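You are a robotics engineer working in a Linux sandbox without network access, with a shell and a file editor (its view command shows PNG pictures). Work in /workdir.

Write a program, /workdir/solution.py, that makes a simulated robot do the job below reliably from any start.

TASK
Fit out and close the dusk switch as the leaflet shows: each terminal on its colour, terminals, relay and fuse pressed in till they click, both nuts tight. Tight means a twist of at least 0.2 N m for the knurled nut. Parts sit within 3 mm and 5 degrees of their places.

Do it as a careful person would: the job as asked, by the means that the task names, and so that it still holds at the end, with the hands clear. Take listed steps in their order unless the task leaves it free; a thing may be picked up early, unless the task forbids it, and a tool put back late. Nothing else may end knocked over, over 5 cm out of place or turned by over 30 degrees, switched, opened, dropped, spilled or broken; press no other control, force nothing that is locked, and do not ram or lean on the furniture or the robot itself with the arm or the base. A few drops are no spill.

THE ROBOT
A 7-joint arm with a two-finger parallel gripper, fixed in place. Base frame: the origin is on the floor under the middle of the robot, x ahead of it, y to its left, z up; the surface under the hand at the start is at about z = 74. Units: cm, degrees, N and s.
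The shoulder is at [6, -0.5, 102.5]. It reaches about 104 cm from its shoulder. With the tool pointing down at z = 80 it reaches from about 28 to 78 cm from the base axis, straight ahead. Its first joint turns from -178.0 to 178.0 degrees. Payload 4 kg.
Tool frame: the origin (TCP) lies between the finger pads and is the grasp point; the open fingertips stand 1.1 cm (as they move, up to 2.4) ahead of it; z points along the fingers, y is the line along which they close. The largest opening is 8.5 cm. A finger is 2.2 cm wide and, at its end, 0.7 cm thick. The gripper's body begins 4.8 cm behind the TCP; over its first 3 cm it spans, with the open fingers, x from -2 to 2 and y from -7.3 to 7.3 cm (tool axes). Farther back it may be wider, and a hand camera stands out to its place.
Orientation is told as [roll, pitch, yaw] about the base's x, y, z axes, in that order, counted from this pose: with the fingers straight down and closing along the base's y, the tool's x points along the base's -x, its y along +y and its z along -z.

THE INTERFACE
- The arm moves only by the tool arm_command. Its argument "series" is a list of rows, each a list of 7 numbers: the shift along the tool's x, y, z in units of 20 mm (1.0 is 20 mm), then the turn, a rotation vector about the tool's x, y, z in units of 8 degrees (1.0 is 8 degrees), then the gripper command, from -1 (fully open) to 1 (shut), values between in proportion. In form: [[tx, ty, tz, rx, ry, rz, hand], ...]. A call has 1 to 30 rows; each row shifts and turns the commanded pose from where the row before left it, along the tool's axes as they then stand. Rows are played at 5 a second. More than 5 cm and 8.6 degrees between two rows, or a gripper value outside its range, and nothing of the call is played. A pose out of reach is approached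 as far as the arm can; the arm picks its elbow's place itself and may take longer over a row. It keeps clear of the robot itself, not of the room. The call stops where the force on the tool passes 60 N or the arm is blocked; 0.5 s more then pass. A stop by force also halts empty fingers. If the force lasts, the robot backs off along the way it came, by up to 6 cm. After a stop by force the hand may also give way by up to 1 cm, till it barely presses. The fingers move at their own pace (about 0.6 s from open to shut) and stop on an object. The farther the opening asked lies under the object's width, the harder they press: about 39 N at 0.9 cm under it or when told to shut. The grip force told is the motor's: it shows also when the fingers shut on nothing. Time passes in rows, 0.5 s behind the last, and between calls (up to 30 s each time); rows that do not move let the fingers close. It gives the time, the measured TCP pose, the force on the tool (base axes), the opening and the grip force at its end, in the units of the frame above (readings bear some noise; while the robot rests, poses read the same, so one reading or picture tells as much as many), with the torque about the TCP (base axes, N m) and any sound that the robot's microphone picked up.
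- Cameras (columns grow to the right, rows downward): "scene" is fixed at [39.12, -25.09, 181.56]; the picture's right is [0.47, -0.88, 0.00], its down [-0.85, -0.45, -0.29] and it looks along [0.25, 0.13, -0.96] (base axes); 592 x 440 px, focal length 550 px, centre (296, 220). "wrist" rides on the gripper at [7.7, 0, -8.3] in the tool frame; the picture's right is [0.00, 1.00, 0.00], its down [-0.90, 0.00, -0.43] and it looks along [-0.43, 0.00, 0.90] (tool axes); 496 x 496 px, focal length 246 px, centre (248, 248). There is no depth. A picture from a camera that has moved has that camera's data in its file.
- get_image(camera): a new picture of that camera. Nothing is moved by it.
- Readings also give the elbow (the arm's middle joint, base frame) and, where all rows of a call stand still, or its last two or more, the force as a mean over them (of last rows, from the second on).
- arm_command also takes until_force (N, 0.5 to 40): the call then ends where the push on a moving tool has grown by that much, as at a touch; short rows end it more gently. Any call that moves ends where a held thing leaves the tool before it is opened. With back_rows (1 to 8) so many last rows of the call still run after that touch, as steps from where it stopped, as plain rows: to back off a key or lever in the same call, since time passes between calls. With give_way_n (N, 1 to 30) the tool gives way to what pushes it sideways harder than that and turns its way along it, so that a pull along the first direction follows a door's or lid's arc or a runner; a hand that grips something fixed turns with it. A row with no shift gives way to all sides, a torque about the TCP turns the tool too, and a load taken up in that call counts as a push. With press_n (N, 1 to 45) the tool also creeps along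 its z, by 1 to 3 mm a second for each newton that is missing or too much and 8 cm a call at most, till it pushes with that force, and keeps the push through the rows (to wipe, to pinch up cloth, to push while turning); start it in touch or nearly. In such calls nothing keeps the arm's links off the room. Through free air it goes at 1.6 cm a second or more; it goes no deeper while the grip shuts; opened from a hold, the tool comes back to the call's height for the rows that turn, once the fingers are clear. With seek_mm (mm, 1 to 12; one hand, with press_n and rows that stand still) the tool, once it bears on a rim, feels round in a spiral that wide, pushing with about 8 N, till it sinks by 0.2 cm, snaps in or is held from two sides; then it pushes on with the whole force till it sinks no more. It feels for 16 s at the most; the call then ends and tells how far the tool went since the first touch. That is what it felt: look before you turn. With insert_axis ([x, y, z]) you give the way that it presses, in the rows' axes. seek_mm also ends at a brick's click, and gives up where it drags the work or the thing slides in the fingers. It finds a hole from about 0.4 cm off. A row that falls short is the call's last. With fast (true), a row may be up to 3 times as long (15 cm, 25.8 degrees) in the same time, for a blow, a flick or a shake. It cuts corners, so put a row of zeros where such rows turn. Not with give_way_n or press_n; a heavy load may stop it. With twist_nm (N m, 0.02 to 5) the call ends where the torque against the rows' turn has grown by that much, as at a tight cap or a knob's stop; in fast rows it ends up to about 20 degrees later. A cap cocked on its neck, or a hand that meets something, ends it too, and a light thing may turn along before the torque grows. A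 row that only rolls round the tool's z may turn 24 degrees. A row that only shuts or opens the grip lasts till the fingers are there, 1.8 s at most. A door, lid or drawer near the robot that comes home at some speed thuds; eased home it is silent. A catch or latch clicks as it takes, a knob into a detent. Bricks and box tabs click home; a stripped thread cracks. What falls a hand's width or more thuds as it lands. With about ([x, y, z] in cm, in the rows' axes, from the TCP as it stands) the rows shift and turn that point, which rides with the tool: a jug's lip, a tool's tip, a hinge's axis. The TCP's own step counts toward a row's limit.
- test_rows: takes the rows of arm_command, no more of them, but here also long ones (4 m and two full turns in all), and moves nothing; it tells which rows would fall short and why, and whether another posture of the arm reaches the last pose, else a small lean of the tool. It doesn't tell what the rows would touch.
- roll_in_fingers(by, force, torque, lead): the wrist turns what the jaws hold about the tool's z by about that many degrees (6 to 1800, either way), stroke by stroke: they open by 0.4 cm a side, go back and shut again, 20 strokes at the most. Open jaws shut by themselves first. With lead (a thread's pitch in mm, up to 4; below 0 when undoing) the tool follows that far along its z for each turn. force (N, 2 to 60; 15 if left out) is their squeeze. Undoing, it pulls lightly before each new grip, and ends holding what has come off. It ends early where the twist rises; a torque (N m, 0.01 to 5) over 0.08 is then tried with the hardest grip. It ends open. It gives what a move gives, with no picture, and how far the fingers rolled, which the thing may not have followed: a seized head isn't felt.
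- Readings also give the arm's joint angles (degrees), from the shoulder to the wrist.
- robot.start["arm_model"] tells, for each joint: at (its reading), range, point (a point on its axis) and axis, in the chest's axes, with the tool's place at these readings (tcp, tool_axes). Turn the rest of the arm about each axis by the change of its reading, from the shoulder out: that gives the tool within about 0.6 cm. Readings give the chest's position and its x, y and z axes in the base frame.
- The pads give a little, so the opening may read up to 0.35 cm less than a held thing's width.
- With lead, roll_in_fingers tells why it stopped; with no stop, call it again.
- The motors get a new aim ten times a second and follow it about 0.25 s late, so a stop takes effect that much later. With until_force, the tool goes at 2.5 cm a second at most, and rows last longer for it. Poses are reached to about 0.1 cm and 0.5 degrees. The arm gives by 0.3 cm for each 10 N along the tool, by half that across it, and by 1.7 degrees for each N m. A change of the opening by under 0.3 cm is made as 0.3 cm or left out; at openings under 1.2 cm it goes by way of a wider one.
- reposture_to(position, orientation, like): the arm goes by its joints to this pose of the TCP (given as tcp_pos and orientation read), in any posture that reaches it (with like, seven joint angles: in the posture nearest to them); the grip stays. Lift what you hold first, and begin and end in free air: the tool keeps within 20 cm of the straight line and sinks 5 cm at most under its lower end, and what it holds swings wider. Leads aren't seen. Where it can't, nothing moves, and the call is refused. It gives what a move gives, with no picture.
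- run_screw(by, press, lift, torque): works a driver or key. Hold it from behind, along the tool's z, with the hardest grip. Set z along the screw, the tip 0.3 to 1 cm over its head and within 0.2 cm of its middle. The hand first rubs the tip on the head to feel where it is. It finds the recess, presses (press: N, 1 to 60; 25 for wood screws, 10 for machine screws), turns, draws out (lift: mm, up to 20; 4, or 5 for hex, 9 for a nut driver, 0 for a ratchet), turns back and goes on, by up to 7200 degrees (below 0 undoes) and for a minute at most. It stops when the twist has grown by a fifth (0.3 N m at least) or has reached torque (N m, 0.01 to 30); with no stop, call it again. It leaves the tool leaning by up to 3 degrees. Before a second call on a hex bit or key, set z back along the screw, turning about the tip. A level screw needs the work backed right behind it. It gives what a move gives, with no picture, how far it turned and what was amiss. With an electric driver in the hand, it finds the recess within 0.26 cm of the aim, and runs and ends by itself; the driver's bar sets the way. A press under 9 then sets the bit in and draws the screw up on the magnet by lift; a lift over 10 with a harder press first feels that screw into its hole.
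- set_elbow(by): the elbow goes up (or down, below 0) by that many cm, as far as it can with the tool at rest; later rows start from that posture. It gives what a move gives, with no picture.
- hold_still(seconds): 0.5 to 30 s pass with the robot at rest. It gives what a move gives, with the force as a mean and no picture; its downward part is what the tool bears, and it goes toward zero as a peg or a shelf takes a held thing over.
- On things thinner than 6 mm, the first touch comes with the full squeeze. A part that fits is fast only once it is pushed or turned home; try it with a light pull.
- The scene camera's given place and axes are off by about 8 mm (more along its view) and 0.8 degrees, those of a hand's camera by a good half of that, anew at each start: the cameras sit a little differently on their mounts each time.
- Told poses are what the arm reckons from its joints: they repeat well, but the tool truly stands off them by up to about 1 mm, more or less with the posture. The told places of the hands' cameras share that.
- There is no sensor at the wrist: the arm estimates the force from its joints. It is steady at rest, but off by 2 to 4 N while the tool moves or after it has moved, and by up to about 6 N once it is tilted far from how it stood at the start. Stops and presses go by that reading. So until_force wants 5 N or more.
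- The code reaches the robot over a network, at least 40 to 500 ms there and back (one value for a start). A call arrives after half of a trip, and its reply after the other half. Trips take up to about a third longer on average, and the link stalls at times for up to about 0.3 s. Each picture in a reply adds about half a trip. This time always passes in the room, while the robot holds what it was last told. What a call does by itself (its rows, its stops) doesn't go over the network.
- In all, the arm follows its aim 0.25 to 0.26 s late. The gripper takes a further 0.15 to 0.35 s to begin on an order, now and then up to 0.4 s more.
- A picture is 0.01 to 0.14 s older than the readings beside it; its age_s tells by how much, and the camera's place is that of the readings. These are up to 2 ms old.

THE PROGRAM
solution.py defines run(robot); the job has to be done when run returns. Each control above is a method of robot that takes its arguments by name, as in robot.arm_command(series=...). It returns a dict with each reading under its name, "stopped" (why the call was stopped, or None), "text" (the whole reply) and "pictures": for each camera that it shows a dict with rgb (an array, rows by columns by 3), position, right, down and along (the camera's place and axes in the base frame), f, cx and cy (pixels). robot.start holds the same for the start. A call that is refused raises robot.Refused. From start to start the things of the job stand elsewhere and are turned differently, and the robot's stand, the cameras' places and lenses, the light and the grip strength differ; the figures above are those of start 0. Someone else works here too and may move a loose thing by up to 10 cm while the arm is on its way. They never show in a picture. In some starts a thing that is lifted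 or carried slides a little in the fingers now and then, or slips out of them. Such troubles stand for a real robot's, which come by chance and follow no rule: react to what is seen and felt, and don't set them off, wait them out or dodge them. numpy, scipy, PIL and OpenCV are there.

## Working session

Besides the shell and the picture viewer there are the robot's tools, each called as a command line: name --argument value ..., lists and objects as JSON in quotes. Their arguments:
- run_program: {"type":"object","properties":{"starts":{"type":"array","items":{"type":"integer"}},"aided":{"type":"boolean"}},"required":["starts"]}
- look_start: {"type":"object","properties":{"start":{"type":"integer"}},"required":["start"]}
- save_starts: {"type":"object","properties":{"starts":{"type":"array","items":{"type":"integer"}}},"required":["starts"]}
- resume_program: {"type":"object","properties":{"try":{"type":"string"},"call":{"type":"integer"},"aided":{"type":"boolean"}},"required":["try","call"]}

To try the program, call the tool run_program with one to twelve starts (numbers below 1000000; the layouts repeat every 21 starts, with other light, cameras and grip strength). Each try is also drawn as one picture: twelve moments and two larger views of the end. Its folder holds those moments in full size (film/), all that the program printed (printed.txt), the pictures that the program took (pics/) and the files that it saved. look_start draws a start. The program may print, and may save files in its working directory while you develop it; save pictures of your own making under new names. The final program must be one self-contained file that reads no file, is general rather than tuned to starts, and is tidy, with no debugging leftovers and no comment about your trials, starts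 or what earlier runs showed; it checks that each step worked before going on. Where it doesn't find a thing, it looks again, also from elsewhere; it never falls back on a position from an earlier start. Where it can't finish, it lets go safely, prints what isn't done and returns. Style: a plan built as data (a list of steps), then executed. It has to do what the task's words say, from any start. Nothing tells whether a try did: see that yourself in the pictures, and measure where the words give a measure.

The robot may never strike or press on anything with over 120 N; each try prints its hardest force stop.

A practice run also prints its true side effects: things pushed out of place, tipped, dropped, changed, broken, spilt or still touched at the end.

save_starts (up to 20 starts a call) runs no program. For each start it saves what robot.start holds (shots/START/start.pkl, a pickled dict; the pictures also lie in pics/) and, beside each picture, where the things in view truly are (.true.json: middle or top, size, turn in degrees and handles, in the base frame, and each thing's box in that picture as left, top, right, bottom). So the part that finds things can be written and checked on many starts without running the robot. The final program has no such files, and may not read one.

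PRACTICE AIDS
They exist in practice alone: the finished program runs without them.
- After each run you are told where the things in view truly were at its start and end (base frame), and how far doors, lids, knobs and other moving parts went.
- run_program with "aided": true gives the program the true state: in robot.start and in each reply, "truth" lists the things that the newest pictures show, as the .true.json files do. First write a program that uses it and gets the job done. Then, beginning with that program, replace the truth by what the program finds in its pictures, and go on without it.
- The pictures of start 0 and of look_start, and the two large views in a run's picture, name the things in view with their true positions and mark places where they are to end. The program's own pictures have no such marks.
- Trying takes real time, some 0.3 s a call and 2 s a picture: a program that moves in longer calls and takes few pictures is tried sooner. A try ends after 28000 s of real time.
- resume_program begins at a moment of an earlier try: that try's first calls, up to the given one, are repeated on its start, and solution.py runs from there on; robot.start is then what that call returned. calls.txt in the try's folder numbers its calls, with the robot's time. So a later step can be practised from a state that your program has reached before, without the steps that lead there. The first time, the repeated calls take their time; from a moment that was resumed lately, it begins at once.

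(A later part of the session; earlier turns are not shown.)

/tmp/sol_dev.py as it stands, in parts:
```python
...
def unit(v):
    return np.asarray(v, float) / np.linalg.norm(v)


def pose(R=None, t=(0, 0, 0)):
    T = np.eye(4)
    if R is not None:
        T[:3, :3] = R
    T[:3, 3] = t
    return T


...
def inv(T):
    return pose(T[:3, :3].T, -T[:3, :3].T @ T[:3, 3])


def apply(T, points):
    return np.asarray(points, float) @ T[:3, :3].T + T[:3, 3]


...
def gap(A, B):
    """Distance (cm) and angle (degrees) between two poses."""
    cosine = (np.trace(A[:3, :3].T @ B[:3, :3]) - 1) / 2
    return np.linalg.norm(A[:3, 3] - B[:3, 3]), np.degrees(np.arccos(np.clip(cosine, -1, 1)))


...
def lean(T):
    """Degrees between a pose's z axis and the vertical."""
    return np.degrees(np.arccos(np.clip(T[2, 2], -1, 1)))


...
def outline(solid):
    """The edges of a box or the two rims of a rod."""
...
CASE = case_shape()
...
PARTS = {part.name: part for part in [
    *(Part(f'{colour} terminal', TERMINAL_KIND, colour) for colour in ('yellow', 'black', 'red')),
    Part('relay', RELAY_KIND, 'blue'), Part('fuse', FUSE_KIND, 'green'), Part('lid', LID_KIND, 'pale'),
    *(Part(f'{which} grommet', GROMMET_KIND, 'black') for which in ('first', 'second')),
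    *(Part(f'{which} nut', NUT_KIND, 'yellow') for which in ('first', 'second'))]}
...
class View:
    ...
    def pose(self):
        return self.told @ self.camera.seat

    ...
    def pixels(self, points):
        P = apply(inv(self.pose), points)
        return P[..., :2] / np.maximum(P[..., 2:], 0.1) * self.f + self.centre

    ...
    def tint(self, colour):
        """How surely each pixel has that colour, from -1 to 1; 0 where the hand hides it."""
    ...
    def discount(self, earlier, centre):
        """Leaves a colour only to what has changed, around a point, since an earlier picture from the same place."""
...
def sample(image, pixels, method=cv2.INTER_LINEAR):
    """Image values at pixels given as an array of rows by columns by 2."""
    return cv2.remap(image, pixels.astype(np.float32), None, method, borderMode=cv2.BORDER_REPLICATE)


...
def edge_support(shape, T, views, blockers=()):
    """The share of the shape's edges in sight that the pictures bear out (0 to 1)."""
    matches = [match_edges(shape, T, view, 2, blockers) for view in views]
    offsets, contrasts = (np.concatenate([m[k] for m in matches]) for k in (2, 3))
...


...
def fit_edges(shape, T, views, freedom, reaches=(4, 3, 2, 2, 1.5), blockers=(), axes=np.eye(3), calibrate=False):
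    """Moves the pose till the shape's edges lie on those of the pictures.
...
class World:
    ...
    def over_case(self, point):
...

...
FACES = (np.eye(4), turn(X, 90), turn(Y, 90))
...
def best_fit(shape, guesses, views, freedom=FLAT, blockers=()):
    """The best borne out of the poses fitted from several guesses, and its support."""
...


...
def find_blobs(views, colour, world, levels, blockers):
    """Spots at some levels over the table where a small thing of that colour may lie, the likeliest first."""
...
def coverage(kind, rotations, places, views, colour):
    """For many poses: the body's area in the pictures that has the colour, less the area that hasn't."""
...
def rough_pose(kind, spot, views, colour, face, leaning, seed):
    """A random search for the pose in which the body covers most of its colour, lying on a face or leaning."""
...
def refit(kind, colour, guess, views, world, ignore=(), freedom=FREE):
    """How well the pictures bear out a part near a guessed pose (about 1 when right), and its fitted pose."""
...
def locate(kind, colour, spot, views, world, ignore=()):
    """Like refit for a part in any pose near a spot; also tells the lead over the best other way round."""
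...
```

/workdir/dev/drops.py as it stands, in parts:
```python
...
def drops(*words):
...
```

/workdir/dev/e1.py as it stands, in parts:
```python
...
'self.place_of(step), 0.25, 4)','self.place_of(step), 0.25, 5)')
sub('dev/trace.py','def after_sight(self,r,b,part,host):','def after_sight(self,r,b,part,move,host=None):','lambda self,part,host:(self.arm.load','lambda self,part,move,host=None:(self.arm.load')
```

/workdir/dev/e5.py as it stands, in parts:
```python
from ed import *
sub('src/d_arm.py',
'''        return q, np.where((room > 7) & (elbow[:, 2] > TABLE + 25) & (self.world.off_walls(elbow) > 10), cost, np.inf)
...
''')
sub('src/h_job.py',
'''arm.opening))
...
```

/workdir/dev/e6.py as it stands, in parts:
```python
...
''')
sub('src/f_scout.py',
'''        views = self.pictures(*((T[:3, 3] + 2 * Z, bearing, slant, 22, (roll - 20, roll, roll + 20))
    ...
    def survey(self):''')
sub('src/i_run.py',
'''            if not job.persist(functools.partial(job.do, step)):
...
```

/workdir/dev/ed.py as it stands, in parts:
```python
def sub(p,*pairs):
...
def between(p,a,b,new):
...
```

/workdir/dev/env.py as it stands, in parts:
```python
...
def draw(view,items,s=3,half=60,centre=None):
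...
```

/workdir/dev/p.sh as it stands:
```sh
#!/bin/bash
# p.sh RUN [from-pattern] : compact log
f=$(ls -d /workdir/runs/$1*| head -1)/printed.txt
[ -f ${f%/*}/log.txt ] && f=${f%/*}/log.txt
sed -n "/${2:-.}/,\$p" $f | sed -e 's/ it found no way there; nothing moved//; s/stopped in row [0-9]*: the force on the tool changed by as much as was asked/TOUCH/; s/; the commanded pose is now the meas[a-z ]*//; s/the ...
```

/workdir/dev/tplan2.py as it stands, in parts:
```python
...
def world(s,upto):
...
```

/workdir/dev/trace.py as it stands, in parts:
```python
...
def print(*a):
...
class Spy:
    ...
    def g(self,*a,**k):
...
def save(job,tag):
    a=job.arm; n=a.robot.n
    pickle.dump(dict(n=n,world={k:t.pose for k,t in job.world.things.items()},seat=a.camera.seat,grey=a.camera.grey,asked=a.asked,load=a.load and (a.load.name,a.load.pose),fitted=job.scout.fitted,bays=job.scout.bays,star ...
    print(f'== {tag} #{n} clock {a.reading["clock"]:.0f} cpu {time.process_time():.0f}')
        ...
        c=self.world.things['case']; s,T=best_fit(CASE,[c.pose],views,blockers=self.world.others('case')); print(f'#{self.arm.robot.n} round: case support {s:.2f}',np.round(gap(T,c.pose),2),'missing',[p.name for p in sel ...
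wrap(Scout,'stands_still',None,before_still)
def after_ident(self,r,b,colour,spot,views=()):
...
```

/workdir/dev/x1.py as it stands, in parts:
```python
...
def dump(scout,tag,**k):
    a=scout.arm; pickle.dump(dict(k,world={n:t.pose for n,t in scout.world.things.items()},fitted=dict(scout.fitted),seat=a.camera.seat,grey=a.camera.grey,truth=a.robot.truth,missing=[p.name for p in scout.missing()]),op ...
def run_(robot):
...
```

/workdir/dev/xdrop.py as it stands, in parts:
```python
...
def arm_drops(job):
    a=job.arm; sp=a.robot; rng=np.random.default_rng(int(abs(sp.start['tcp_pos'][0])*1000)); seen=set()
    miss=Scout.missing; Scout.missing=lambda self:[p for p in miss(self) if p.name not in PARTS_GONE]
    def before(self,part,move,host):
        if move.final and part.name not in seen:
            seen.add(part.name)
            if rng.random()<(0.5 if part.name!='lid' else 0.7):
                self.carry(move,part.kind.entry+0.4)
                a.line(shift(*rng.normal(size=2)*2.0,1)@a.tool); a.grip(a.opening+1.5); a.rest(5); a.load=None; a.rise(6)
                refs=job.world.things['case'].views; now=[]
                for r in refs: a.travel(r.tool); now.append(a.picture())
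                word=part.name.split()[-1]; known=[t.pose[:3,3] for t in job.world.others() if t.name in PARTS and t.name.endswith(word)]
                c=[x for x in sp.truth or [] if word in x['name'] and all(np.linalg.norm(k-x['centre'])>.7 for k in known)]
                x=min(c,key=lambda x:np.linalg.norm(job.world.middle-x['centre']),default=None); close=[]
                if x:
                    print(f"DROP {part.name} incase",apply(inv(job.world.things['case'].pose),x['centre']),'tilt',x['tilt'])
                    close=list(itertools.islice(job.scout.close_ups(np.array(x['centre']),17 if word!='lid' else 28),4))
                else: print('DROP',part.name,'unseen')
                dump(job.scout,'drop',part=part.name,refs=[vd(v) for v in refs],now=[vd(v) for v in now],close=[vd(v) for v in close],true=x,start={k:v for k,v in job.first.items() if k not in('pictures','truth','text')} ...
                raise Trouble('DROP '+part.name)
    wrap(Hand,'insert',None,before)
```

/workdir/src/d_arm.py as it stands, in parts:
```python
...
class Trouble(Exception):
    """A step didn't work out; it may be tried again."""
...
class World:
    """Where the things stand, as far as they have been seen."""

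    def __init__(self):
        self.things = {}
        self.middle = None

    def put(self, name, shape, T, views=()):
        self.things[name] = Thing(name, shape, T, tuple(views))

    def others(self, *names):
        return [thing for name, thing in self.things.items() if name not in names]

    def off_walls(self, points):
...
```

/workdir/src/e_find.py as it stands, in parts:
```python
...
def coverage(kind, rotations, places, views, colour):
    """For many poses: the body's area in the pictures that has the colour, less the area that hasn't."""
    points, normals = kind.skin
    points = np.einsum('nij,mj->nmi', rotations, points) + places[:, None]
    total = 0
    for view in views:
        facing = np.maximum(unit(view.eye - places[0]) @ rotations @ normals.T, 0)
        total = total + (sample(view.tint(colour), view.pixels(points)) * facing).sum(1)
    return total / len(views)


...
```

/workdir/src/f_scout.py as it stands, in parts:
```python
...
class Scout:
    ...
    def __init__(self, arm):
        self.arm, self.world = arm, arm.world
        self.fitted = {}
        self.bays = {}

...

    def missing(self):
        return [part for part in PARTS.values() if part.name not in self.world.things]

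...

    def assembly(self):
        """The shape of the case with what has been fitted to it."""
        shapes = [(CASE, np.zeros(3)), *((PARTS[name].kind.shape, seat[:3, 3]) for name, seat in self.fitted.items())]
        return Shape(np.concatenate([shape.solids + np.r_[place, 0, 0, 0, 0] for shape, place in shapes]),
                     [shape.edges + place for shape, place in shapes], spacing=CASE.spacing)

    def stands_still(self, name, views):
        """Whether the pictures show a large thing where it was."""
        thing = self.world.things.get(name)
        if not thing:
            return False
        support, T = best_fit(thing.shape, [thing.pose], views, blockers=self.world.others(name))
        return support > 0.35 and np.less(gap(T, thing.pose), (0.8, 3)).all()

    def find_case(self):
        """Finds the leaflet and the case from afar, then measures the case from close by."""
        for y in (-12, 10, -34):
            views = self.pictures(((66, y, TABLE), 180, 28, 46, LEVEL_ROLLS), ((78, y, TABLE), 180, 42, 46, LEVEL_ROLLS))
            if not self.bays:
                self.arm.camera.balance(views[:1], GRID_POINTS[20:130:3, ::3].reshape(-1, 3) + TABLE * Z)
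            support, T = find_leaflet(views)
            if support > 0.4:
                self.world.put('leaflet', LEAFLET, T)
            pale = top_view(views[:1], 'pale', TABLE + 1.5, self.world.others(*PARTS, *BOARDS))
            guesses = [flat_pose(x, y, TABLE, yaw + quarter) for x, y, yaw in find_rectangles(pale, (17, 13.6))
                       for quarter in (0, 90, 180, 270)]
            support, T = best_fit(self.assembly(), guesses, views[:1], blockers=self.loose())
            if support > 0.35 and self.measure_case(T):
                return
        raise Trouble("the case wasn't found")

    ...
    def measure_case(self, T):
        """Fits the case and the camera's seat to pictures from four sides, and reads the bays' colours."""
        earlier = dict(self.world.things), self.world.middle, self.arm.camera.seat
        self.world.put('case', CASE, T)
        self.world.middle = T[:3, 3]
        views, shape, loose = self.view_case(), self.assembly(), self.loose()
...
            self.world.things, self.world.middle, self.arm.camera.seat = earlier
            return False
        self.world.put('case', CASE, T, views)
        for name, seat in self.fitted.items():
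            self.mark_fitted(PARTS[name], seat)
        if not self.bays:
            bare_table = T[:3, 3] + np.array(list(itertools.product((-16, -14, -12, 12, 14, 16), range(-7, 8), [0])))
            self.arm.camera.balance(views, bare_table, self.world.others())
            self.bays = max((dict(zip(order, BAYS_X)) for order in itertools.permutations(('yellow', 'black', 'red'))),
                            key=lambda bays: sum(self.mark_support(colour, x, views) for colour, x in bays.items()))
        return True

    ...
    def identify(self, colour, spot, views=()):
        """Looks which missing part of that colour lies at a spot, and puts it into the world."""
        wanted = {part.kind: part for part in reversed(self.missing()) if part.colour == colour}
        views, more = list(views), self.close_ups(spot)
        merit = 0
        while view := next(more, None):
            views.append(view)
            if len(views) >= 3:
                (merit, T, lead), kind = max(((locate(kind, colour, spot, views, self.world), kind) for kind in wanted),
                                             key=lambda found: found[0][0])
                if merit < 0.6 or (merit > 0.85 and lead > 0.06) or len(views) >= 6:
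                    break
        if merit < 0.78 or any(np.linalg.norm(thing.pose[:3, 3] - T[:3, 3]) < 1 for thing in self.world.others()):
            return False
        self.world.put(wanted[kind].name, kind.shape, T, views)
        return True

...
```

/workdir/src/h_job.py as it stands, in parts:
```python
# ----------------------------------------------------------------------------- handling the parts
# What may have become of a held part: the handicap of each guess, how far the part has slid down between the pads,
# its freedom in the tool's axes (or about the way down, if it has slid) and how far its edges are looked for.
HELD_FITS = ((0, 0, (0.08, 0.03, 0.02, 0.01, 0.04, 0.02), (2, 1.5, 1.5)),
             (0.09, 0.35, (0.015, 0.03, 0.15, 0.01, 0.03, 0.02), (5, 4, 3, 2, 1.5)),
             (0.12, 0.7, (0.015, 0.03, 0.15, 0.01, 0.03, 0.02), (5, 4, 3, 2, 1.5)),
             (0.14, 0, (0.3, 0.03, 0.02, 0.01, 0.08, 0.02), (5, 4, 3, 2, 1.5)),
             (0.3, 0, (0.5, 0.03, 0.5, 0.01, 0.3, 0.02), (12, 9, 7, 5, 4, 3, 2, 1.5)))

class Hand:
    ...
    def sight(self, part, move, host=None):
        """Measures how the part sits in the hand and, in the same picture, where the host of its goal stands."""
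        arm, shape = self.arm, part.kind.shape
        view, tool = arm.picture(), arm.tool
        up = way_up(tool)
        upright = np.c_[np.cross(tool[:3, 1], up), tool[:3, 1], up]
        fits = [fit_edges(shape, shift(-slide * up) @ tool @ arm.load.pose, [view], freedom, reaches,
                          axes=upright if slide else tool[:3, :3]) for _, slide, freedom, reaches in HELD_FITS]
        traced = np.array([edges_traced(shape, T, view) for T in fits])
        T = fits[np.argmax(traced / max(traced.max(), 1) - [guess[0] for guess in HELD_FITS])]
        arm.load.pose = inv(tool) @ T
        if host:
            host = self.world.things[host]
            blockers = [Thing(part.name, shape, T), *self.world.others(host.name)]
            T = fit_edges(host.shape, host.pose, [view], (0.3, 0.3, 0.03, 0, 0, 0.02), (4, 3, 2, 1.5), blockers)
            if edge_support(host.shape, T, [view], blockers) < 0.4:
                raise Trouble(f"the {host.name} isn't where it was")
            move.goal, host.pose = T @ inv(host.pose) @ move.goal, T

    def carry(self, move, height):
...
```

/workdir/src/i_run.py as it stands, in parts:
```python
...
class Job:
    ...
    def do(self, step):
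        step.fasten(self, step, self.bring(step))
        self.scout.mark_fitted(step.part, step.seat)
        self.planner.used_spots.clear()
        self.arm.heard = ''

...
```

```bash
cd /workdir; W=200 dev/p.sh 023_start5 "#1305" | head -32; python3 - <<'EOF'
import cv2,numpy as np
cv2.imwrite('/tmp/m.png',np.hstack([cv2.imread(f'/workdir/runs/023_start5/ov_{n}.png') for n in (1311,1317,1341,1595)]))
EOF
```

```text
#1305 sight yellowT d[-0.05 0.02 -0.] ry0.3 e0.74 true[-0.02 0.04 -0.02] tilt0/0 host d[0.02 0.03 0.01] -0.0 e0.84
#1311 sight yellowT d[0.01 -0.01 0.] ry-0.3 e0.74 true[-0.04 0.06 -0.06] tilt0/0 host d[0. -0. 0.01] -0.0 e0.85
#1317 sight yellowT d[0.01 0.01 0.] ry0.4 e0.72 true[0.03 0.09 -0.05] tilt0/0 host d[0.01 -0.02 -0.01] -0.6 e0.57
#1323 sight yellowT d[0.02 -0.02 0.] ry-0.0 e0.75 true[-0.03 0.02 -0.03] tilt0/0 host d[-0.03 0. 0.01] -0.0 e0.57
 goal tool [62.27 -4.42 80.05]
 #1328 arm_ {'until_force': 8} [62.25 -4.45 81.01] F [1. 0. 1.] w 1.2 TOUCH
 #1329 arm_ {'press_n': 12, 'seek_mm': 3} [62.61 -4.29 81.02] F [-2. 4. 8.] w 1.2 went: [0.35, 0.12, 0.0]
 #1330 arm_ [62.43 -4.47 82.01] F [-0. 1. -2.] w 1.2 
#1335 sight yellowT d[-0.01 -0.01 0.] ry0.2 e0.73 true[0.04 0.09 -0.01] tilt0/0 host d[0.01 -0.01 0.] 0.1 e0.60
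#1341 sight yellowT d[0.01 0.03 0.] ry-0.1 e0.74 true[-0.03 0.02 0.01] tilt0/0 host d[0.03 0.01 0.] -0.0 e0.56
 goal tool [62.29 -4.43 80.05]
 #1343 arm_ {'until_force': 8} [62.27 -4.42 80.98] F [0. -0. -0.] w 1.2 TOUCH
 #1344 arm_ {'press_n': 12, 'seek_mm': 3} [62.35 -4.75 80.24] F [0. 1. 1.] w 1.2 went: [0.06, -0.34, -0.76] / stopped in row 2: it sank and bears again, or is held from two sides
 #1345 arm_ {'press_n': 14} [62.35 -4.75 80.21] F [-3. 1. 14.] w 1.2 
 #1346 arm_ {'press_n': 20} [62.39 -4.76 80.19] F [-5. 1. 20.] w 1.2 
 #1347 arm_ {'press_n': 25} [62.39 -4.79 80.09] F [-5. 0. 23.] w 1.2 heard: snap
 #1348 arm_ {'press_n': 2} [62.4 -4.79 80.09] F [-0. -1. 1.] w 1.2 
 #1349 arm_ [62.39 -4.78 80.1] F [-0. -1. 0.] w 2.41 
 #1350 arm_ [62.33 -4.77 85.61] F [1. -0. -2.] w 2.41 
== yellowT #1350 clock 3194 cpu 196
#1370 inspect relay m1.11/2 d[0. -0.03 -0.06] lean90.0 true[-0.08 0.12 -0.01] tilt90
plan relay at[80.17 13.89 75.31] lean90 w2.2/3.4/3.4 tilt 10>10 goal[48. 7.66 75.28] lean90 1s
#1381 sight relay d[-0.02 -0.01 0.] ry1.2 e0.70 true[-0.02 0.03 0.01] tilt90/89
#1385 sight relay d[-0.01 0.01 0.] ry-0.8 e0.80 true[-0.05 0.05 -0.] tilt91/91
#1398 inspect relay m1.12/2 d[0.05 -0.01 0.03] lean90.0 true[-0.05 0.03 -0.] tilt90
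plan relay at[48.09 7.65 75.3] lean90 w2.2/3.4/3.4 tilt 35>55 goal[48. 7.66 76.38] lean0 0s
#1412 sight relay d[-0.01 0. 0.] ry0.1 e0.87 true[0.04 0.08 -0.] tilt90/90
#1417 sight relay d[-0. 0.01 0.] ry-0.6 e0.73 true[-0.01 0.03 -0.] tilt1/1
#1431 inspect relay m1.04/2 d[0.09 0.02 -0.02] lean0.0 true[-0.09 0.03 0.] tilt0
plan relay at[48.19 7.67 76.4] lean0 w2.2/3.4/3.4 tilt 0>0 goal[60.2 -7.55 78.16] lean0 FINAL 0s
#1442 sight relay d[-0.01 -0.01 0.] ry-0.0 e0.75 true[-0.04 -0.04 -0.02] tilt0/0
DROP relay incase [5.19 1.07 3.82] tilt 89
```

View /tmp/m.png

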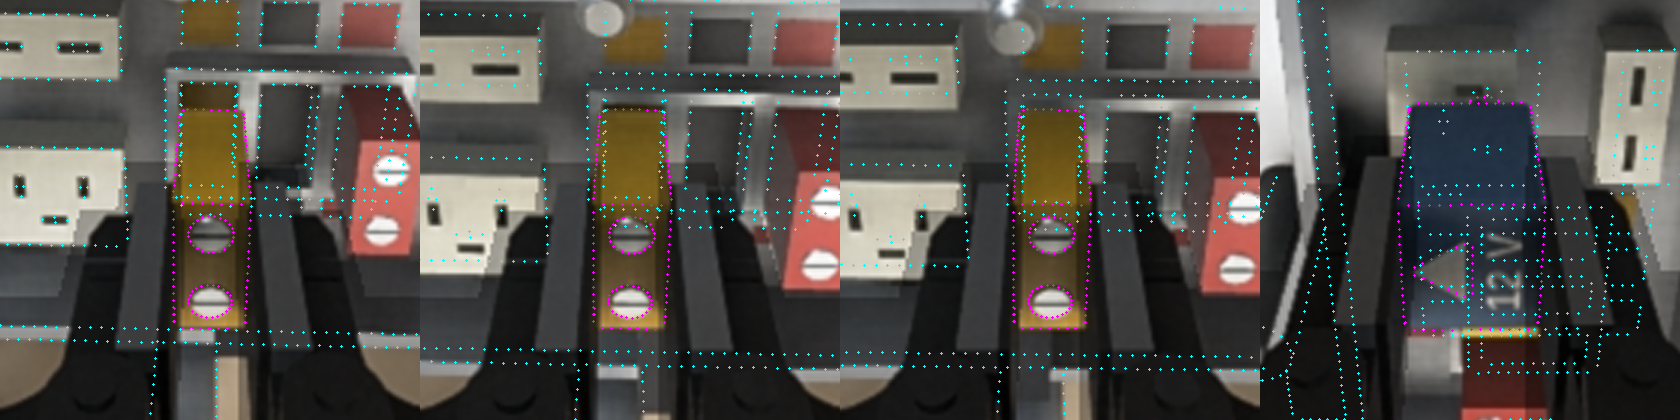

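```bash
cd /workdir/dev; cat > e_.py <<'EOF'
from ed import *
sub('src/d_arm.py','''    """Where the things stand, as far as they have been seen."""

    def __init__(self):
        self.things = {}
''','''    """Where the things stand, as far as they have been seen, and the seats of the parts that are fitted."""

    def __init__(self):
        self.things = {}
        self.fitted = {}
''','''    def others(self, *names):''','''    def move(self, name, T):
        """Gives a thing a new pose; what is fitted to the case goes with it."""
        self.things[name].pose = T
        for part, seat in self.fitted.items():
            self.things[part].pose = self.things['case'].pose @ seat

    def mark_fitted(self, part, seat):
        self.fitted[part.name] = seat
        self.put(part.name, part.kind.shape, self.things['case'].pose @ seat)

    def missing(self):
        return [part for part in PARTS.values() if part.name not in self.things]

    def loose(self):
        return [thing for thing in self.others(*self.fitted) if thing.name in PARTS]

    def others(self, *names):''')
between('src/f_scout.py','    def missing(','    def assembly(','')
p='/workdir/src/f_scout.py'; s=open(p).read()
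s=s.replace("        self.fitted = {}\n","")
for k in('fitted','missing()','loose()'): s=s.replace('self.'+k,'self.world.'+k)
open(p,'w').write(s)
between('src/f_scout.py','    def stands_still(','    def find_case(','''    def track(self, name, views):
        """Whether the pictures show a large thing about where it was; a small shift is followed."""
        thing = self.world.things.get(name)
        if not thing:
            return False
        shape = self.assembly() if name == 'case' else thing.shape
        support, T = best_fit(shape, [thing.pose], views, blockers=self.world.others(name, *self.world.fitted if name == 'case' else ()))
        if support < 0.45 or np.greater(gap(T, thing.pose), (1, 4)).any():
            return False
        if np.greater(gap(T, thing.pose), (0.2, 1)).any():
            self.world.move(name, T)
        return True

''')
sub('src/f_scout.py',"""        shape = self.assembly() if name == 'case' else thing.shape
        support, T = best_fit(shape, [thing.pose], views, blockers=self.world.others(name, *self.world.fitted if name == 'case' else ()))
        if support < 0.45""","""        support, T = best_fit(thing.shape, [thing.pose], views, blockers=self.world.others(name))
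        if support < 0.4""",
"""        self.world.put('case', CASE, T, views)
        for name, seat in self.world.fitted.items():
            self.mark_fitted(PARTS[name], seat)
""","""        self.world.move('case', T)
""")
s=open(p).read().replace('stands_still','track'); open(p,'w').write(s)
sub('src/h_job.py',"""            T = fit_edges(host.shape, host.pose, [view], (0.3, 0.3, 0.03, 0, 0, 0.02), (4, 3, 2, 1.5), blockers)
            if edge_support(host.shape, T, [view], blockers) < 0.4:
                raise Trouble(f"the {host.name} isn't where it was")
            move.goal, host.pose = T @ inv(host.pose) @ move.goal, T
""","""            fits = [fit_edges(host.shape, host.pose, [view], (0.3, 0.3, 0.03, 0, 0, 0.02), reaches, blockers)
                    for reaches in (NEAR_REACHES, FAR_REACHES)]
            support, T = max(((edge_support(host.shape, T, [view], blockers), T) for T in fits), key=itemgetter(0))
            if support < 0.45:
                raise Trouble(f"the {host.name} isn't where it was")
            move.goal = T @ inv(host.pose) @ move.goal
            self.world.move(host.name, T)
""","# What may have become","NEAR_REACHES, FAR_REACHES = (5, 4, 3, 2, 1.5), (12, 9, 7, 5, 4, 3, 2, 1.5)\n\n# What may have become")
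p='/workdir/src/h_job.py'; s=open(p).read(); i=s.index('HELD_FITS = ')
s=s[:i]+s[i:].replace('(12, 9, 7, 5, 4, 3, 2, 1.5)','FAR_REACHES').replace('(5, 4, 3, 2, 1.5)','NEAR_REACHES'); open(p,'w').write(s)
sub('src/i_run.py','self.scout.mark_fitted','self.world.mark_fitted','job.scout.fitted','job.world.fitted')
for f in ('trace.py','x1.py','xdrop.py'):
    s=open(f).read()
    for a,b in (('scout.fitted','scout.world.fitted'),('scout.missing()','scout.world.missing()'),('self.missing()','self.world.missing()'),('Scout.missing','World.missing'),("'stands_still'","'track'")): s=s.replace(a,b)
    open(f,'w').write(s)
EOF
python3 e_.py; cat ../src/f_scout.py | sed -n 1,75p; W=170 ./p.sh 023_start5 | grep identify | head -24
```

```text
# ----------------------------------------------------------------------------- looking around
LEVEL_ROLLS = (-20, 0, 20, 160, 180, 200)
CLOSE_SIDES = ((180, 30), (65, 30), (295, 30), (0, 30), (125, 45), (235, 45), (180, 5))
CASE_SIDES = ((180, 30, 300), (90, 22, 40), (0, 10, 130), (270, 22, 220))
BOARDS = {'electrics board': ELECTRICS_BOARD, 'closing board': CLOSING_BOARD}


class Scout:
    """Finds the things of the job with the hand camera and keeps the world up to date."""

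    def __init__(self, arm):
        self.arm, self.world = arm, arm.world
        self.bays = {}

    def pictures(self, *looks):
        views = [view for view in (self.arm.look(*look) for look in looks) if view]
        if not views:
            raise Trouble('the arm has no free way to a view')
        return views

    def assembly(self):
        """The shape of the case with what has been fitted to it."""
        shapes = [(CASE, np.zeros(3)), *((PARTS[name].kind.shape, seat[:3, 3]) for name, seat in self.world.fitted.items())]
        return Shape(np.concatenate([shape.solids + np.r_[place, 0, 0, 0, 0] for shape, place in shapes]),
                     [shape.edges + place for shape, place in shapes], spacing=CASE.spacing)

    def track(self, name, views):
        """Whether the pictures show a large thing about where it was; a small shift is followed."""
        thing = self.world.things.get(name)
        if not thing:
            return False
        support, T = best_fit(thing.shape, [thing.pose], views, blockers=self.world.others(name))
        if support < 0.4 or np.greater(gap(T, thing.pose), (1, 4)).any():
            return False
        if np.greater(gap(T, thing.pose), (0.2, 1)).any():
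            self.world.move(name, T)
        return True

    def find_case(self):
        """Finds the leaflet and the case from afar, then measures the case from close by."""
        for y in (-12, 10, -34):
            views = self.pictures(((66, y, TABLE), 180, 28, 46, LEVEL_ROLLS), ((78, y, TABLE), 180, 42, 46, LEVEL_ROLLS))
            if not self.bays:
                self.arm.camera.balance(views[:1], GRID_POINTS[20:130:3, ::3].reshape(-1, 3) + TABLE * Z)
            support, T = find_leaflet(views)
            if support > 0.4:
                self.world.put('leaflet', LEAFLET, T)
            pale = top_view(views[:1], 'pale', TABLE + 1.5, self.world.others(*PARTS, *BOARDS))
            guesses = [flat_pose(x, y, TABLE, yaw + quarter) for x, y, yaw in find_rectangles(pale, (17, 13.6))
                       for quarter in (0, 90, 180, 270)]
            support, T = best_fit(self.assembly(), guesses, views[:1], blockers=self.world.loose())
            if support > 0.35 and self.measure_case(T):
                return
        raise Trouble("the case wasn't found")

    def view_case(self):
        """Pictures of the case from four sides; they are kept with it, to tell later what has fallen into it."""
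        case = self.world.things['case']
        case.views = self.pictures(*((case.pose[:3, 3] + 2 * Z, bearing, slant, 22, (roll - 20, roll, roll + 20))
                                     for bearing, slant, roll in CASE_SIDES))
        return case.views

    def measure_case(self, T):
        """Fits the case and the camera's seat to pictures from four sides, and reads the bays' colours."""
        earlier = dict(self.world.things), self.world.middle, self.arm.camera.seat
        self.world.put('case', CASE, T)
        self.world.middle = T[:3, 3]
        views, shape, loose = self.view_case(), self.assembly(), self.world.loose()
        T = fit_edges(shape, T, views, (3, 3, 0.05, 0, 0, 0.5), (14, 12, 10, 8, 6, 4, 3, 2, 2, 1.5), loose, calibrate=not self.bays)
        if len(views) < 3 or edge_support(shape, T, views, loose) < 0.45:
            self.world.things, self.world.middle, self.arm.camera.seat = earlier
            return False
        self.world.move('case', T)
        if not self.bays:
            bare_table = T[:3, 3] + np.array(list(itertools.product((-16, -14, -12, 12, 14, 16), range(-7, 8), [0])))
#47 identify yellow [61.2 18.8 75.7] yellowT lean90 true[-0.06 0.09 -0.] tilt90
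#57 identify yellow [54. -32.8 74.9] first nut lean47 true[-0.04 -0.01 -0.05] tilt48
#66 identify yellow [59.6 -40.8 74.9] second nut lean54 true[-0.01 0. -0.04] tilt54
#76 identify black [78.8 31.6 75.7] blackT lean90 true[-0.05 0.08 -0.01] tilt90
#86 identify black [70.4 -22. 74.9] first grommet lean0 true[-0. 0.05 0.01] tilt0
#96 identify black [56. -26.4 74.9] second grommet lean0 true[-0. 0.05 -0.01] tilt0
#106 identify red [66.4 11.2 74.9] redT lean106 true[-0.08 0.06 0.] tilt105
#116 identify blue [81.2 13.6 74.9] relay lean90 true[-0.08 0.1 -0.06] tilt90
#125 identify green [65.2 24.8 75.7] fuse lean90 true[-0.07 0.09 -0.1] tilt90
#235 identify black [84.4 15.6 75.7] no
#245 identify black [83.6 -23.6 76.5] no
#264 identify black [64.8 -6.8 77.2] no
#282 identify black [77.2 14.8 76.5] no
#291 identify black [28.4 -0.8 76.5] no
#301 identify black [83.2 12. 74.9] no
#310 identify black [27.2 -13.6 74.9] no
#329 identify black [64.4 -7.2 77.2] no
#362 identify black [27.6 6.8 76.5] no
#371 identify black [27.6 -15.6 76.5] no
#380 identify black [27.2 26.4 74.9] no
#400 identify black [64.8 -6.8 77.2] no
#424 identify black [83.6 -24.4 76.5] no
#434 identify black [83.6 6.8 76.5] no
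#453 identify black [64.4 -7.2 77.2] no
```

```bash
cd /workdir/dev; cat > t_.py <<'EOF'
from drops import *
for d in drops('terminal','relay','fuse','grommet','nut'):
    w=d['w']; case=w.things['case']; c=np.array(d['true']['centre']) if d['true'] else None
    if c is None or not w.over_case(c) or c[2]>83: continue
    p=PARTS[d['part']]; views=d['now']
    for v,r in zip(views,d['refs']): v.discount(r,case.pose[:3,3]+2.5*Z)
    levels=(0.8, 1.6, 7.4) if 'lid' in d['fitted'] else np.arange(0.8, 5.7, 0.8)
    sp=[s for s in find_blobs(views,p.colour,w,levels,())[:6] if np.linalg.norm(s-case.pose[:3,3])<14]
    ds=[round(float(np.linalg.norm(s-c)),1) for s in sp]; out=''
    if sp:
        s=sp[int(np.argmin(ds))]
        for vs in (views+d['close'][:1],views+d['close'][:2]):
            m,T,lead=locate(p.kind,p.colour,s,vs,w); out+=' | %.2f %.2f err%.2f lean%d'%(m,lead,np.linalg.norm(apply(T,p.kind.shape.middle)-c),lean(T))
    print(d['tag'],d['part'],d['true']['tilt'],ds,out,flush=True)
EOF
timeout 570 python3 t_.py
```

```text
023/0 red terminal 0 [0.7]  | 0.95 0.15 err0.15 lean0 | 0.90 0.14 err0.13 lean0
023/0 yellow terminal 90 [0.9]  | 0.89 0.04 err0.13 lean90 | 0.89 0.04 err0.11 lean90
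023/0 relay 90 [0.5]  | 0.90 0.06 err0.15 lean90 | 0.90 0.06 err0.14 lean90
023/0 fuse 17 [1.2]  | 0.89 0.16 err0.11 lean15 | 0.88 0.15 err0.13 lean17
023/12 black terminal 0 [0.5, 7.9]  | 0.61 0.02 err0.79 lean90 | 0.95 0.27 err0.10 lean0
023/12 relay 90 [1.8]  | 0.89 0.06 err0.06 lean90 | 0.90 0.06 err0.07 lean90
023/12 second nut 0 [2.1, 9.5]  | 0.67 0.21 err0.05 lean0 | 0.69 0.22 err0.06 lean0
023/13 relay 0 [1.6]  | 0.92 0.00 err0.07 lean0 | 0.94 0.01 err0.08 lean0
023/16 red terminal 0 [0.3]  | 0.98 0.16 err0.08 lean0 | 0.98 0.12 err0.07 lean0
023/16 yellow terminal 71 [0.2]  | 0.99 0.10 err0.10 lean72 | 1.00 0.16 err0.10 lean72
023/16 second grommet 90 [0.5]  | 0.92 0.07 err0.06 lean90 | 0.92 0.08 err0.06 lean90
023/16 first nut 180 [0.2, 10.9, 9.8]  | 0.90 0.09 err0.09 lean176 | 0.90 0.08 err0.14 lean177
023/19 yellow terminal 90 [0.7]  | 1.00 0.16 err0.05 lean90 | 0.97 0.11 err0.04 lean90
023/19 fuse 91 [0.3]  | 0.94 0.10 err0.10 lean90 | 0.93 0.19 err0.07 lean90
023/2 yellow terminal 90 [0.2]  | 0.94 0.11 err0.05 lean90 | 0.93 0.11 err0.05 lean90
023/2 fuse 180 [0.4]  | 0.85 0.14 err0.05 lean180 | 0.83 0.18 err0.05 lean180
023/3 yellow terminal 107 [0.8]  | 0.90 0.11 err0.21 lean107 | 0.91 0.12 err0.21 lean107
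023/5 black terminal 123 [1.5]  | 0.69 0.02 err1.49 lean108 | 0.70 0.03 err1.41 lean61
023/5 red terminal 121 [4.5]  | 0.94 0.21 err4.11 lean180 | 0.94 0.22 err4.12 lean180
023/5 yellow terminal 90 [0.8]  | 0.97 0.11 err0.07 lean90 | 0.96 0.12 err0.06 lean90
023/5 relay 89 [0.6]  | 0.99 0.10 err0.05 lean88 | 0.98 0.10 err0.04 lean88
023/5 fuse 90 [0.9]  | 0.90 0.11 err0.05 lean90 | 0.91 0.12 err0.05 lean90
023/5 first grommet 90 [0.3]  | 0.97 0.11 err0.06 lean90 | 0.98 0.11 err0.06 lean90
023/5 first nut 180 [1.9, 8.5, 9.6]  | 0.73 0.04 err0.40 lean4 | 0.72 0.05 err0.40 lean4
023/7 second nut 1 [0.3, 11.8, 8.1, 7.6]  | 0.90 0.24 err0.04 lean0 | 0.91 0.26 err0.05 lean0
```

```bash
cd /workdir/dev; cat > t_.py <<'EOF'
from drops import *
for d in drops('black'):
    w=d['w']; case=w.things['case']; c=np.array(d['true']['centre'])
    p=PARTS[d['part']]; views=d['now']
    for v,r in zip(views,d['refs']): v.discount(r,case.pose[:3,3]+2.5*Z)
    s=find_blobs(views,p.colour,w,np.arange(0.8, 5.7, 0.8),())[0]; allv=views+d['close'][:2]
    for name,vs in (('all',allv),('novel',views)):
        o=[]
        for seed in range(9):
            T=rough_pose(p.kind,s,vs,'black',FACES[seed%3],True,seed); cv=coverage(p.kind,T[None,:3,:3],T[None,:3,3],vs,'black')[0]; m,U=refit(p.kind,'black',T,allv,w); o.append('%.1f/%.1f>%.2f/%.1f'%(cv,np.linalg.norm(T[:3,3]-c),m,np.linalg.norm(U[:3,3]-c)))
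        print(d['tag'],name,*o)
    im=np.vstack([np.hstack([draw(v,[],s=2.5,half=60,centre=c) for v in allv])]+[np.hstack([cv2.resize(np.repeat(((cv2.getRectSubPix(v.tint('black'),(120,120),tuple(v.pixels(c)))+1)*127).astype('u1')[...,None],3,2),(300,300)) for v in allv])])
    cv2.imwrite('/tmp/m%s.png'%d['tag'][4:],im[...,::-1])
cv2.imwrite('/tmp/m.png',np.vstack([cv2.imread('/tmp/m5.png'),cv2.imread('/tmp/m12.png')]))
EOF
timeout 570 python3 t_.py
```

```text
023/12 all 3.5/1.4>0.41/1.5 3.4/1.5>0.43/1.5 3.7/1.1>0.57/1.0 3.5/1.5>0.43/1.6 3.5/0.4>0.67/0.4 3.6/0.9>0.62/0.9 3.4/1.2>0.43/1.6 3.6/0.6>0.64/0.6 3.6/1.9>0.42/1.7
023/12 novel 2.5/0.3>0.59/0.4 2.7/0.8>0.61/0.6 2.7/1.8>0.39/1.7 2.7/1.3>0.42/1.5 2.4/0.9>0.57/0.7 2.6/0.6>0.62/0.7 2.6/0.9>0.46/1.1 2.5/1.2>0.50/1.2 2.7/2.1>0.59/2.1
023/5 all 6.3/1.2>0.55/1.4 6.5/0.8>0.59/0.8 6.7/1.1>0.63/1.1 6.1/0.9>0.59/0.8 6.3/1.0>0.61/0.9 6.6/1.1>0.51/1.1 6.2/1.4>0.48/1.8 6.5/1.3>0.62/1.2 6.6/0.9>0.63/0.8
023/5 novel 5.8/0.8>0.62/0.7 5.6/1.1>0.56/1.1 5.9/1.0>0.62/1.2 5.4/1.3>0.61/1.1 5.8/1.2>0.51/1.4 5.8/1.1>0.62/1.2 5.5/1.3>0.56/1.8 5.9/0.8>0.60/0.9 5.8/1.0>0.47/1.1
```

View /tmp/m.png

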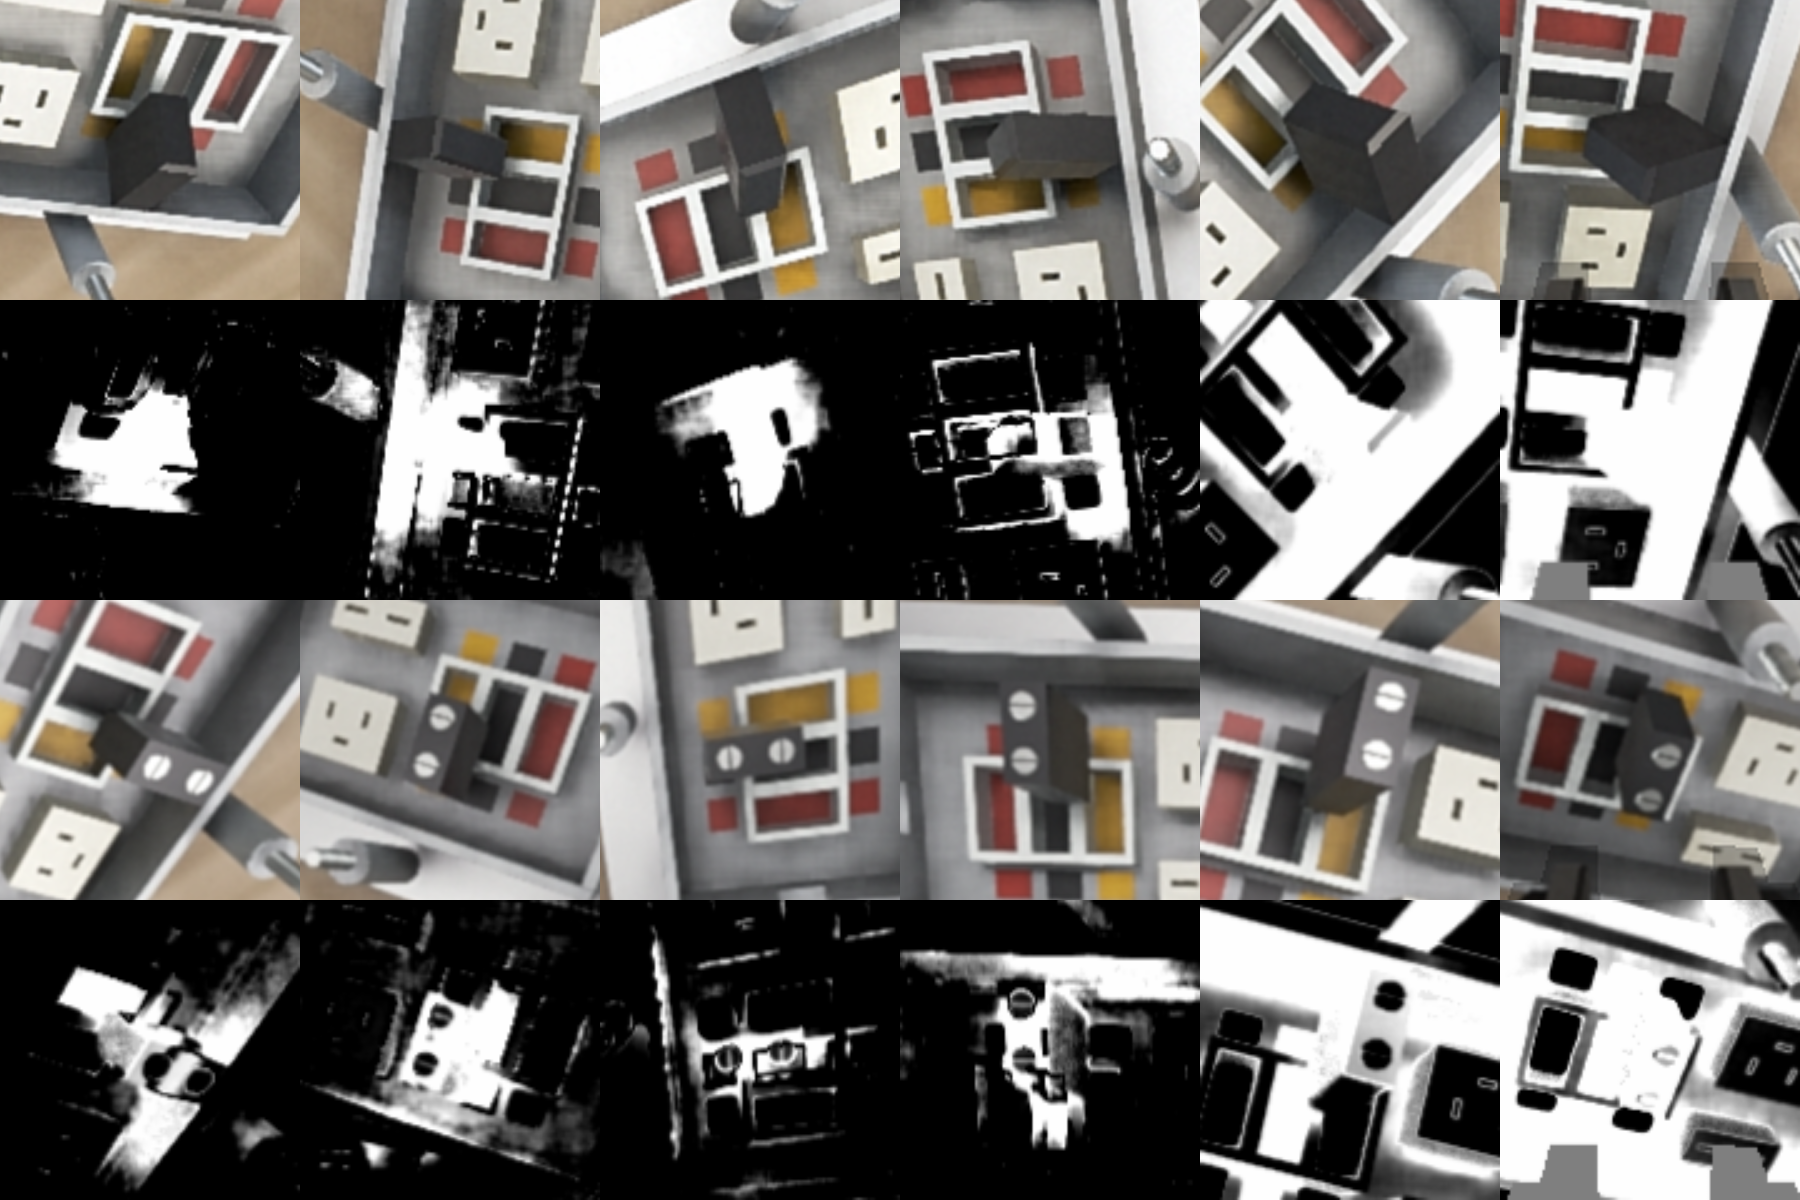

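```bash
cd /workdir/dev; cat > t_.py <<'EOF'
from drops import *
def grad(v,s):
    if not hasattr(v,'g'): v.g={}
    if s not in v.g:
        L=np.log(v.rgb+10).mean(2); gx,gy=cv2.Sobel(L,-1,1,0)/8,cv2.Sobel(L,-1,0,1)/8
        m=np.hypot(gx,gy)+1e-6; k=np.minimum(m/0.05,1)*v.free/m**2
        v.g[s]=cv2.GaussianBlur(np.dstack([(gx*gx-gy*gy)*k,2*gx*gy*k,m*m*k]),(0,0),s)
    return v.g[s]
def edge_score(kind,R,P,views,s):
    e=outline(kind.body); pts=np.concatenate([e[:,0]+k*(e[:,1]-e[:,0]) for k in(.2,.5,.8)]); tan=np.tile(e[:,1]-e[:,0],(3,1)); tan/=np.linalg.norm(tan,axis=1)[:,None]
    sides=np.sign(pts)*(np.abs(pts)>kind.body[3:6]-1e-3)
    A=np.einsum('nij,mj->nmi',R,pts)+P[:,None]; B=A+.1*np.einsum('nij,mj->nmi',R,tan); tot=0
    for v in views:
        eye=unit(v.eye-P[0])@R; vis=((eye[:,None]*sides)>0).any(2)
        a=v.pixels(A); t=v.pixels(B)-a; g=sample(grad(v,s),a); n2=(t**2).sum(2)+1e-6
        tot=tot+(vis*-(g[...,0]*(t[...,0]**2-t[...,1]**2)+g[...,1]*2*t[...,0]*t[...,1])/n2).sum(1)/27
    return tot/len(views)
def rough2(kind,spot,views,colour,seed,we):
    rng,count=np.random.default_rng(seed),3000
    R=Rotation.random(count,rng).as_matrix(); P=spot+rng.normal(size=(count,3))*(.6,.6,.8)
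    for spread,s in ((.3,4),(.25,3),(.2,3),(.15,2),(.11,2),(.08,1.5),(0,1.5)):
        sc=coverage(kind,R,P,views,colour)+we*edge_score(kind,R,P,views,s)
        best=np.argsort(-sc)[:60]; par=np.r_[best,rng.choice(best,540)]; noise=rng.normal(size=(600,6))*spread*(np.arange(600)>=60)[:,None]
        R=Rotation.from_rotvec(noise[:,3:]).as_matrix()@R[par]; P=P[par]+noise[:,:3]
    return pose(R[0],P[0])
def dark(v):
    t=v.tint('black'); L=np.log(v.rgb+10).mean(2); rel=np.clip((cv2.GaussianBlur(L,(0,0),30)-L-.15)/.25,-1,1)*v.free
    v.tints[('dark',*v.camera.grey)]=np.minimum(t,rel).astype('f4')
for d in drops('black','grommet'):
    w=d['w']; case=w.things['case']; c=np.array(d['true']['centre'])
    if not w.over_case(c): continue
    p=PARTS[d['part']]; views=d['now']
    for v,r in zip(views,d['refs']): v.discount(r,case.pose[:3,3]+2.5*Z)
    s=find_blobs(views,p.colour,w,np.arange(0.8, 5.7, 0.8),())[0]; allv=views+d['close'][:2]
    for v in allv: dark(v)
    for col in('black','dark'):
      for we in (0,20,60):
        o=[]; t0=time.time()
        for seed in range(6):
            T=rough2(p.kind,s,allv,col,seed,we); m,U=refit(p.kind,'black',T,allv,w); o.append('%.2f/%.1f'%(m,np.linalg.norm(U[:3,3]-c)))
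        print(d['tag'],p.name[-8:],col,we,*o,'%.1fs'%((time.time()-t0)/6),flush=True)
EOF
timeout 570 python3 t_.py
```

```text
023/12 terminal black 0 0.44/1.5 0.61/0.9 0.53/1.1 0.58/0.9 0.60/0.8 0.56/1.0 0.7s
023/12 terminal black 20 0.65/0.5 0.72/0.5 0.95/0.1 0.63/0.6 0.95/0.1 0.79/0.2 0.7s
023/12 terminal black 60 0.57/2.4 0.51/3.9 0.57/2.4 0.75/2.5 0.62/2.2 0.72/2.4 0.7s
023/12 terminal dark 0 0.61/2.2 0.43/2.1 0.43/2.0 0.43/2.1 0.43/2.0 0.40/1.7 0.7s
023/12 terminal dark 20 0.69/2.0 0.48/2.0 0.66/2.1 0.69/2.0 0.65/2.3 0.67/2.1 0.7s
023/12 terminal dark 60 0.58/2.4 0.63/2.3 0.48/2.5 0.58/2.3 0.48/2.3 0.73/2.5 0.7s
023/16  grommet black 0 0.62/0.3 0.59/0.4 0.66/0.7 0.60/0.2 0.62/0.3 0.60/0.3 0.8s
023/16  grommet black 20 0.55/0.5 0.63/0.7 0.65/0.6 0.62/0.7 0.62/0.7 0.62/0.3 0.7s
023/16  grommet black 60 0.68/0.6 0.62/0.2 0.63/0.4 0.57/0.5 0.58/0.5 0.62/0.5 0.7s
023/16  grommet dark 0 0.64/0.6 0.61/0.3 0.62/0.3 0.62/0.3 0.64/0.4 0.59/0.4 0.7s
023/16  grommet dark 20 0.69/0.6 0.63/0.7 0.63/0.9 0.57/0.5 0.57/0.5 0.62/0.5 0.8s
023/16  grommet dark 60 0.63/0.7 0.56/0.5 0.64/0.4 0.62/0.7 0.57/0.5 0.62/0.3 0.7s
023/5 terminal black 0 0.65/1.2 0.60/0.8 0.66/0.8 0.62/1.2 0.58/1.2 0.64/0.9 0.7s
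023/5 terminal black 20 0.63/0.8 0.62/0.6 0.70/0.1 0.60/1.5 0.65/0.8 0.65/1.2 0.7s
023/5 terminal black 60 0.49/1.5 0.58/1.3 0.63/1.4 0.85/0.2 0.51/1.5 0.57/1.3 0.7s
023/5 terminal dark 0 0.59/0.8 0.61/0.7 0.61/0.7 0.61/0.8 0.60/0.5 0.60/0.8 0.7s
023/5 terminal dark 20 0.70/0.1 0.97/0.1 0.70/0.1 0.85/0.2 0.85/0.2 0.76/0.1 0.7s
023/5 terminal dark 60 0.59/1.3 0.97/0.1 0.70/0.1 0.85/0.2 0.85/0.2 0.70/0.1 0.7s
023/5  grommet black 0 0.59/0.3 0.60/0.4 0.60/0.3 0.61/0.3 0.62/0.2 0.56/0.3 0.7s
023/5  grommet black 20 0.98/0.1 0.87/0.1 0.87/0.1 0.98/0.1 0.75/0.4 0.98/0.1 0.7s
023/5  grommet black 60 0.78/0.5 0.87/0.1 0.78/0.5 0.98/0.1 0.77/0.5 0.87/0.1 0.7s
023/5  grommet dark 0 0.98/0.1 0.98/0.1 0.98/0.1 0.98/0.1 0.98/0.1 0.98/0.1 0.7s
023/5  grommet dark 20 0.87/0.1 0.87/0.1 0.87/0.1 0.98/0.1 0.98/0.1 0.87/0.1 0.7s
023/5  grommet dark 60 0.98/0.1 0.98/0.1 0.78/0.5 0.98/0.1 0.76/0.4 0.78/0.5 0.7s
```

```bash
cd /workdir; for k in grommet lid nut terminal fuse relay; do echo $k $(cat runs/02[013]_*/log.txt | grep "inspect.*$k m" | grep incase | sed 's/.* m\([0-9.]*\)\/.*/\1/' | sort -n | awk '{a[NR]=$1} END{print NR": ",a[1],a[2],a[3],a[int(NR/10)+1],a[int(NR/2)+1]}') table $(cat runs/02[013]_*/log.txt | grep "inspect.*$k m" | grep -v incase | sed 's/.* m\([0-9.]*\)\/.*/\1/' | sort -n | awk '{a[NR]=$1} END{print NR": ",a[1],a[2],a[3],a[int(NR/10)+1],a[int(NR/2)+1]}'); done; cat dev/tloc.py
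```

```text
grommet 64: 0.76 0.79 0.82 0.88 0.95 table 108: 0.88 0.91 0.92 0.95 1.03
lid 19: 0.79 0.86 0.90 0.86 0.94 table 79: 0.88 0.89 0.90 0.94 1.10
nut 106: 0.76 0.78 0.80 0.86 0.91 table 135: 0.93 0.93 0.95 1.01 1.10
terminal 11: 0.83 0.85 0.89 0.85 0.92 table 282: 0.84 0.86 0.87 0.97 1.13
fuse 8: 0.80 0.86 0.89 0.80 0.92 table 101: 0.87 0.91 0.95 1.04 1.16
relay 4: 0.86 0.90 0.91 0.86 0.91 table 84: 0.90 0.92 0.93 0.98 1.07
from env import *
out={}
try: out=pickle.load(open('loc.pkl','rb'))
except: pass
want=sys.argv[1].split(',')
for d in RUNS:
    if len(sys.argv)>2 and d.split('start')[1] not in sys.argv[2].split(','): continue
    L,tr,cam,w=setup(d)
    for tag in dict.fromkeys(l['tag'] for l in L if isinstance(l['tag'],tuple)):
        if tag[0] not in NAMES or not any(x in tag[0] for x in want): continue
        V=[l['v'] for l in L if l['tag']==tag]; kind,cols=NAMES[tag[0]]; c=np.array(tag[1:])
        x=[t for t in tr if t['name']==tag[0] and np.allclose(t['centre'],c,atol=.6)][0]
        sc=[np.mean([sample(v.tint(k),v.pixels(c[None,None]+np.random.default_rng(0).normal(size=(1,50,3))*.3)).mean() for v in V]) for k in cols]
        col=cols[int(np.argmax(sc))]; t0=time.time()
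        m,T,mg=locate(kind,col,c+[.3,-.3,0],V,w)
        mid=apply(T,(kind.shape.low+kind.shape.high)/2)
        out[d,tag]=(col,m,T)
        print(d.split('start')[1],tag[0].split()[-1],col,len(V),f'{max(sc):.1f} m={m:.2f} mg={mg:.2f} e={edge_support(kind.shape,T,V):.2f}',mid-c,'tilt',x['tilt'],round(lean(T)),'cl %.2f'%w.clearance(kind.shape,T),'%.1fs'%(time.time()-t0))
pickle.dump(out,open('loc.pkl','wb'))
```

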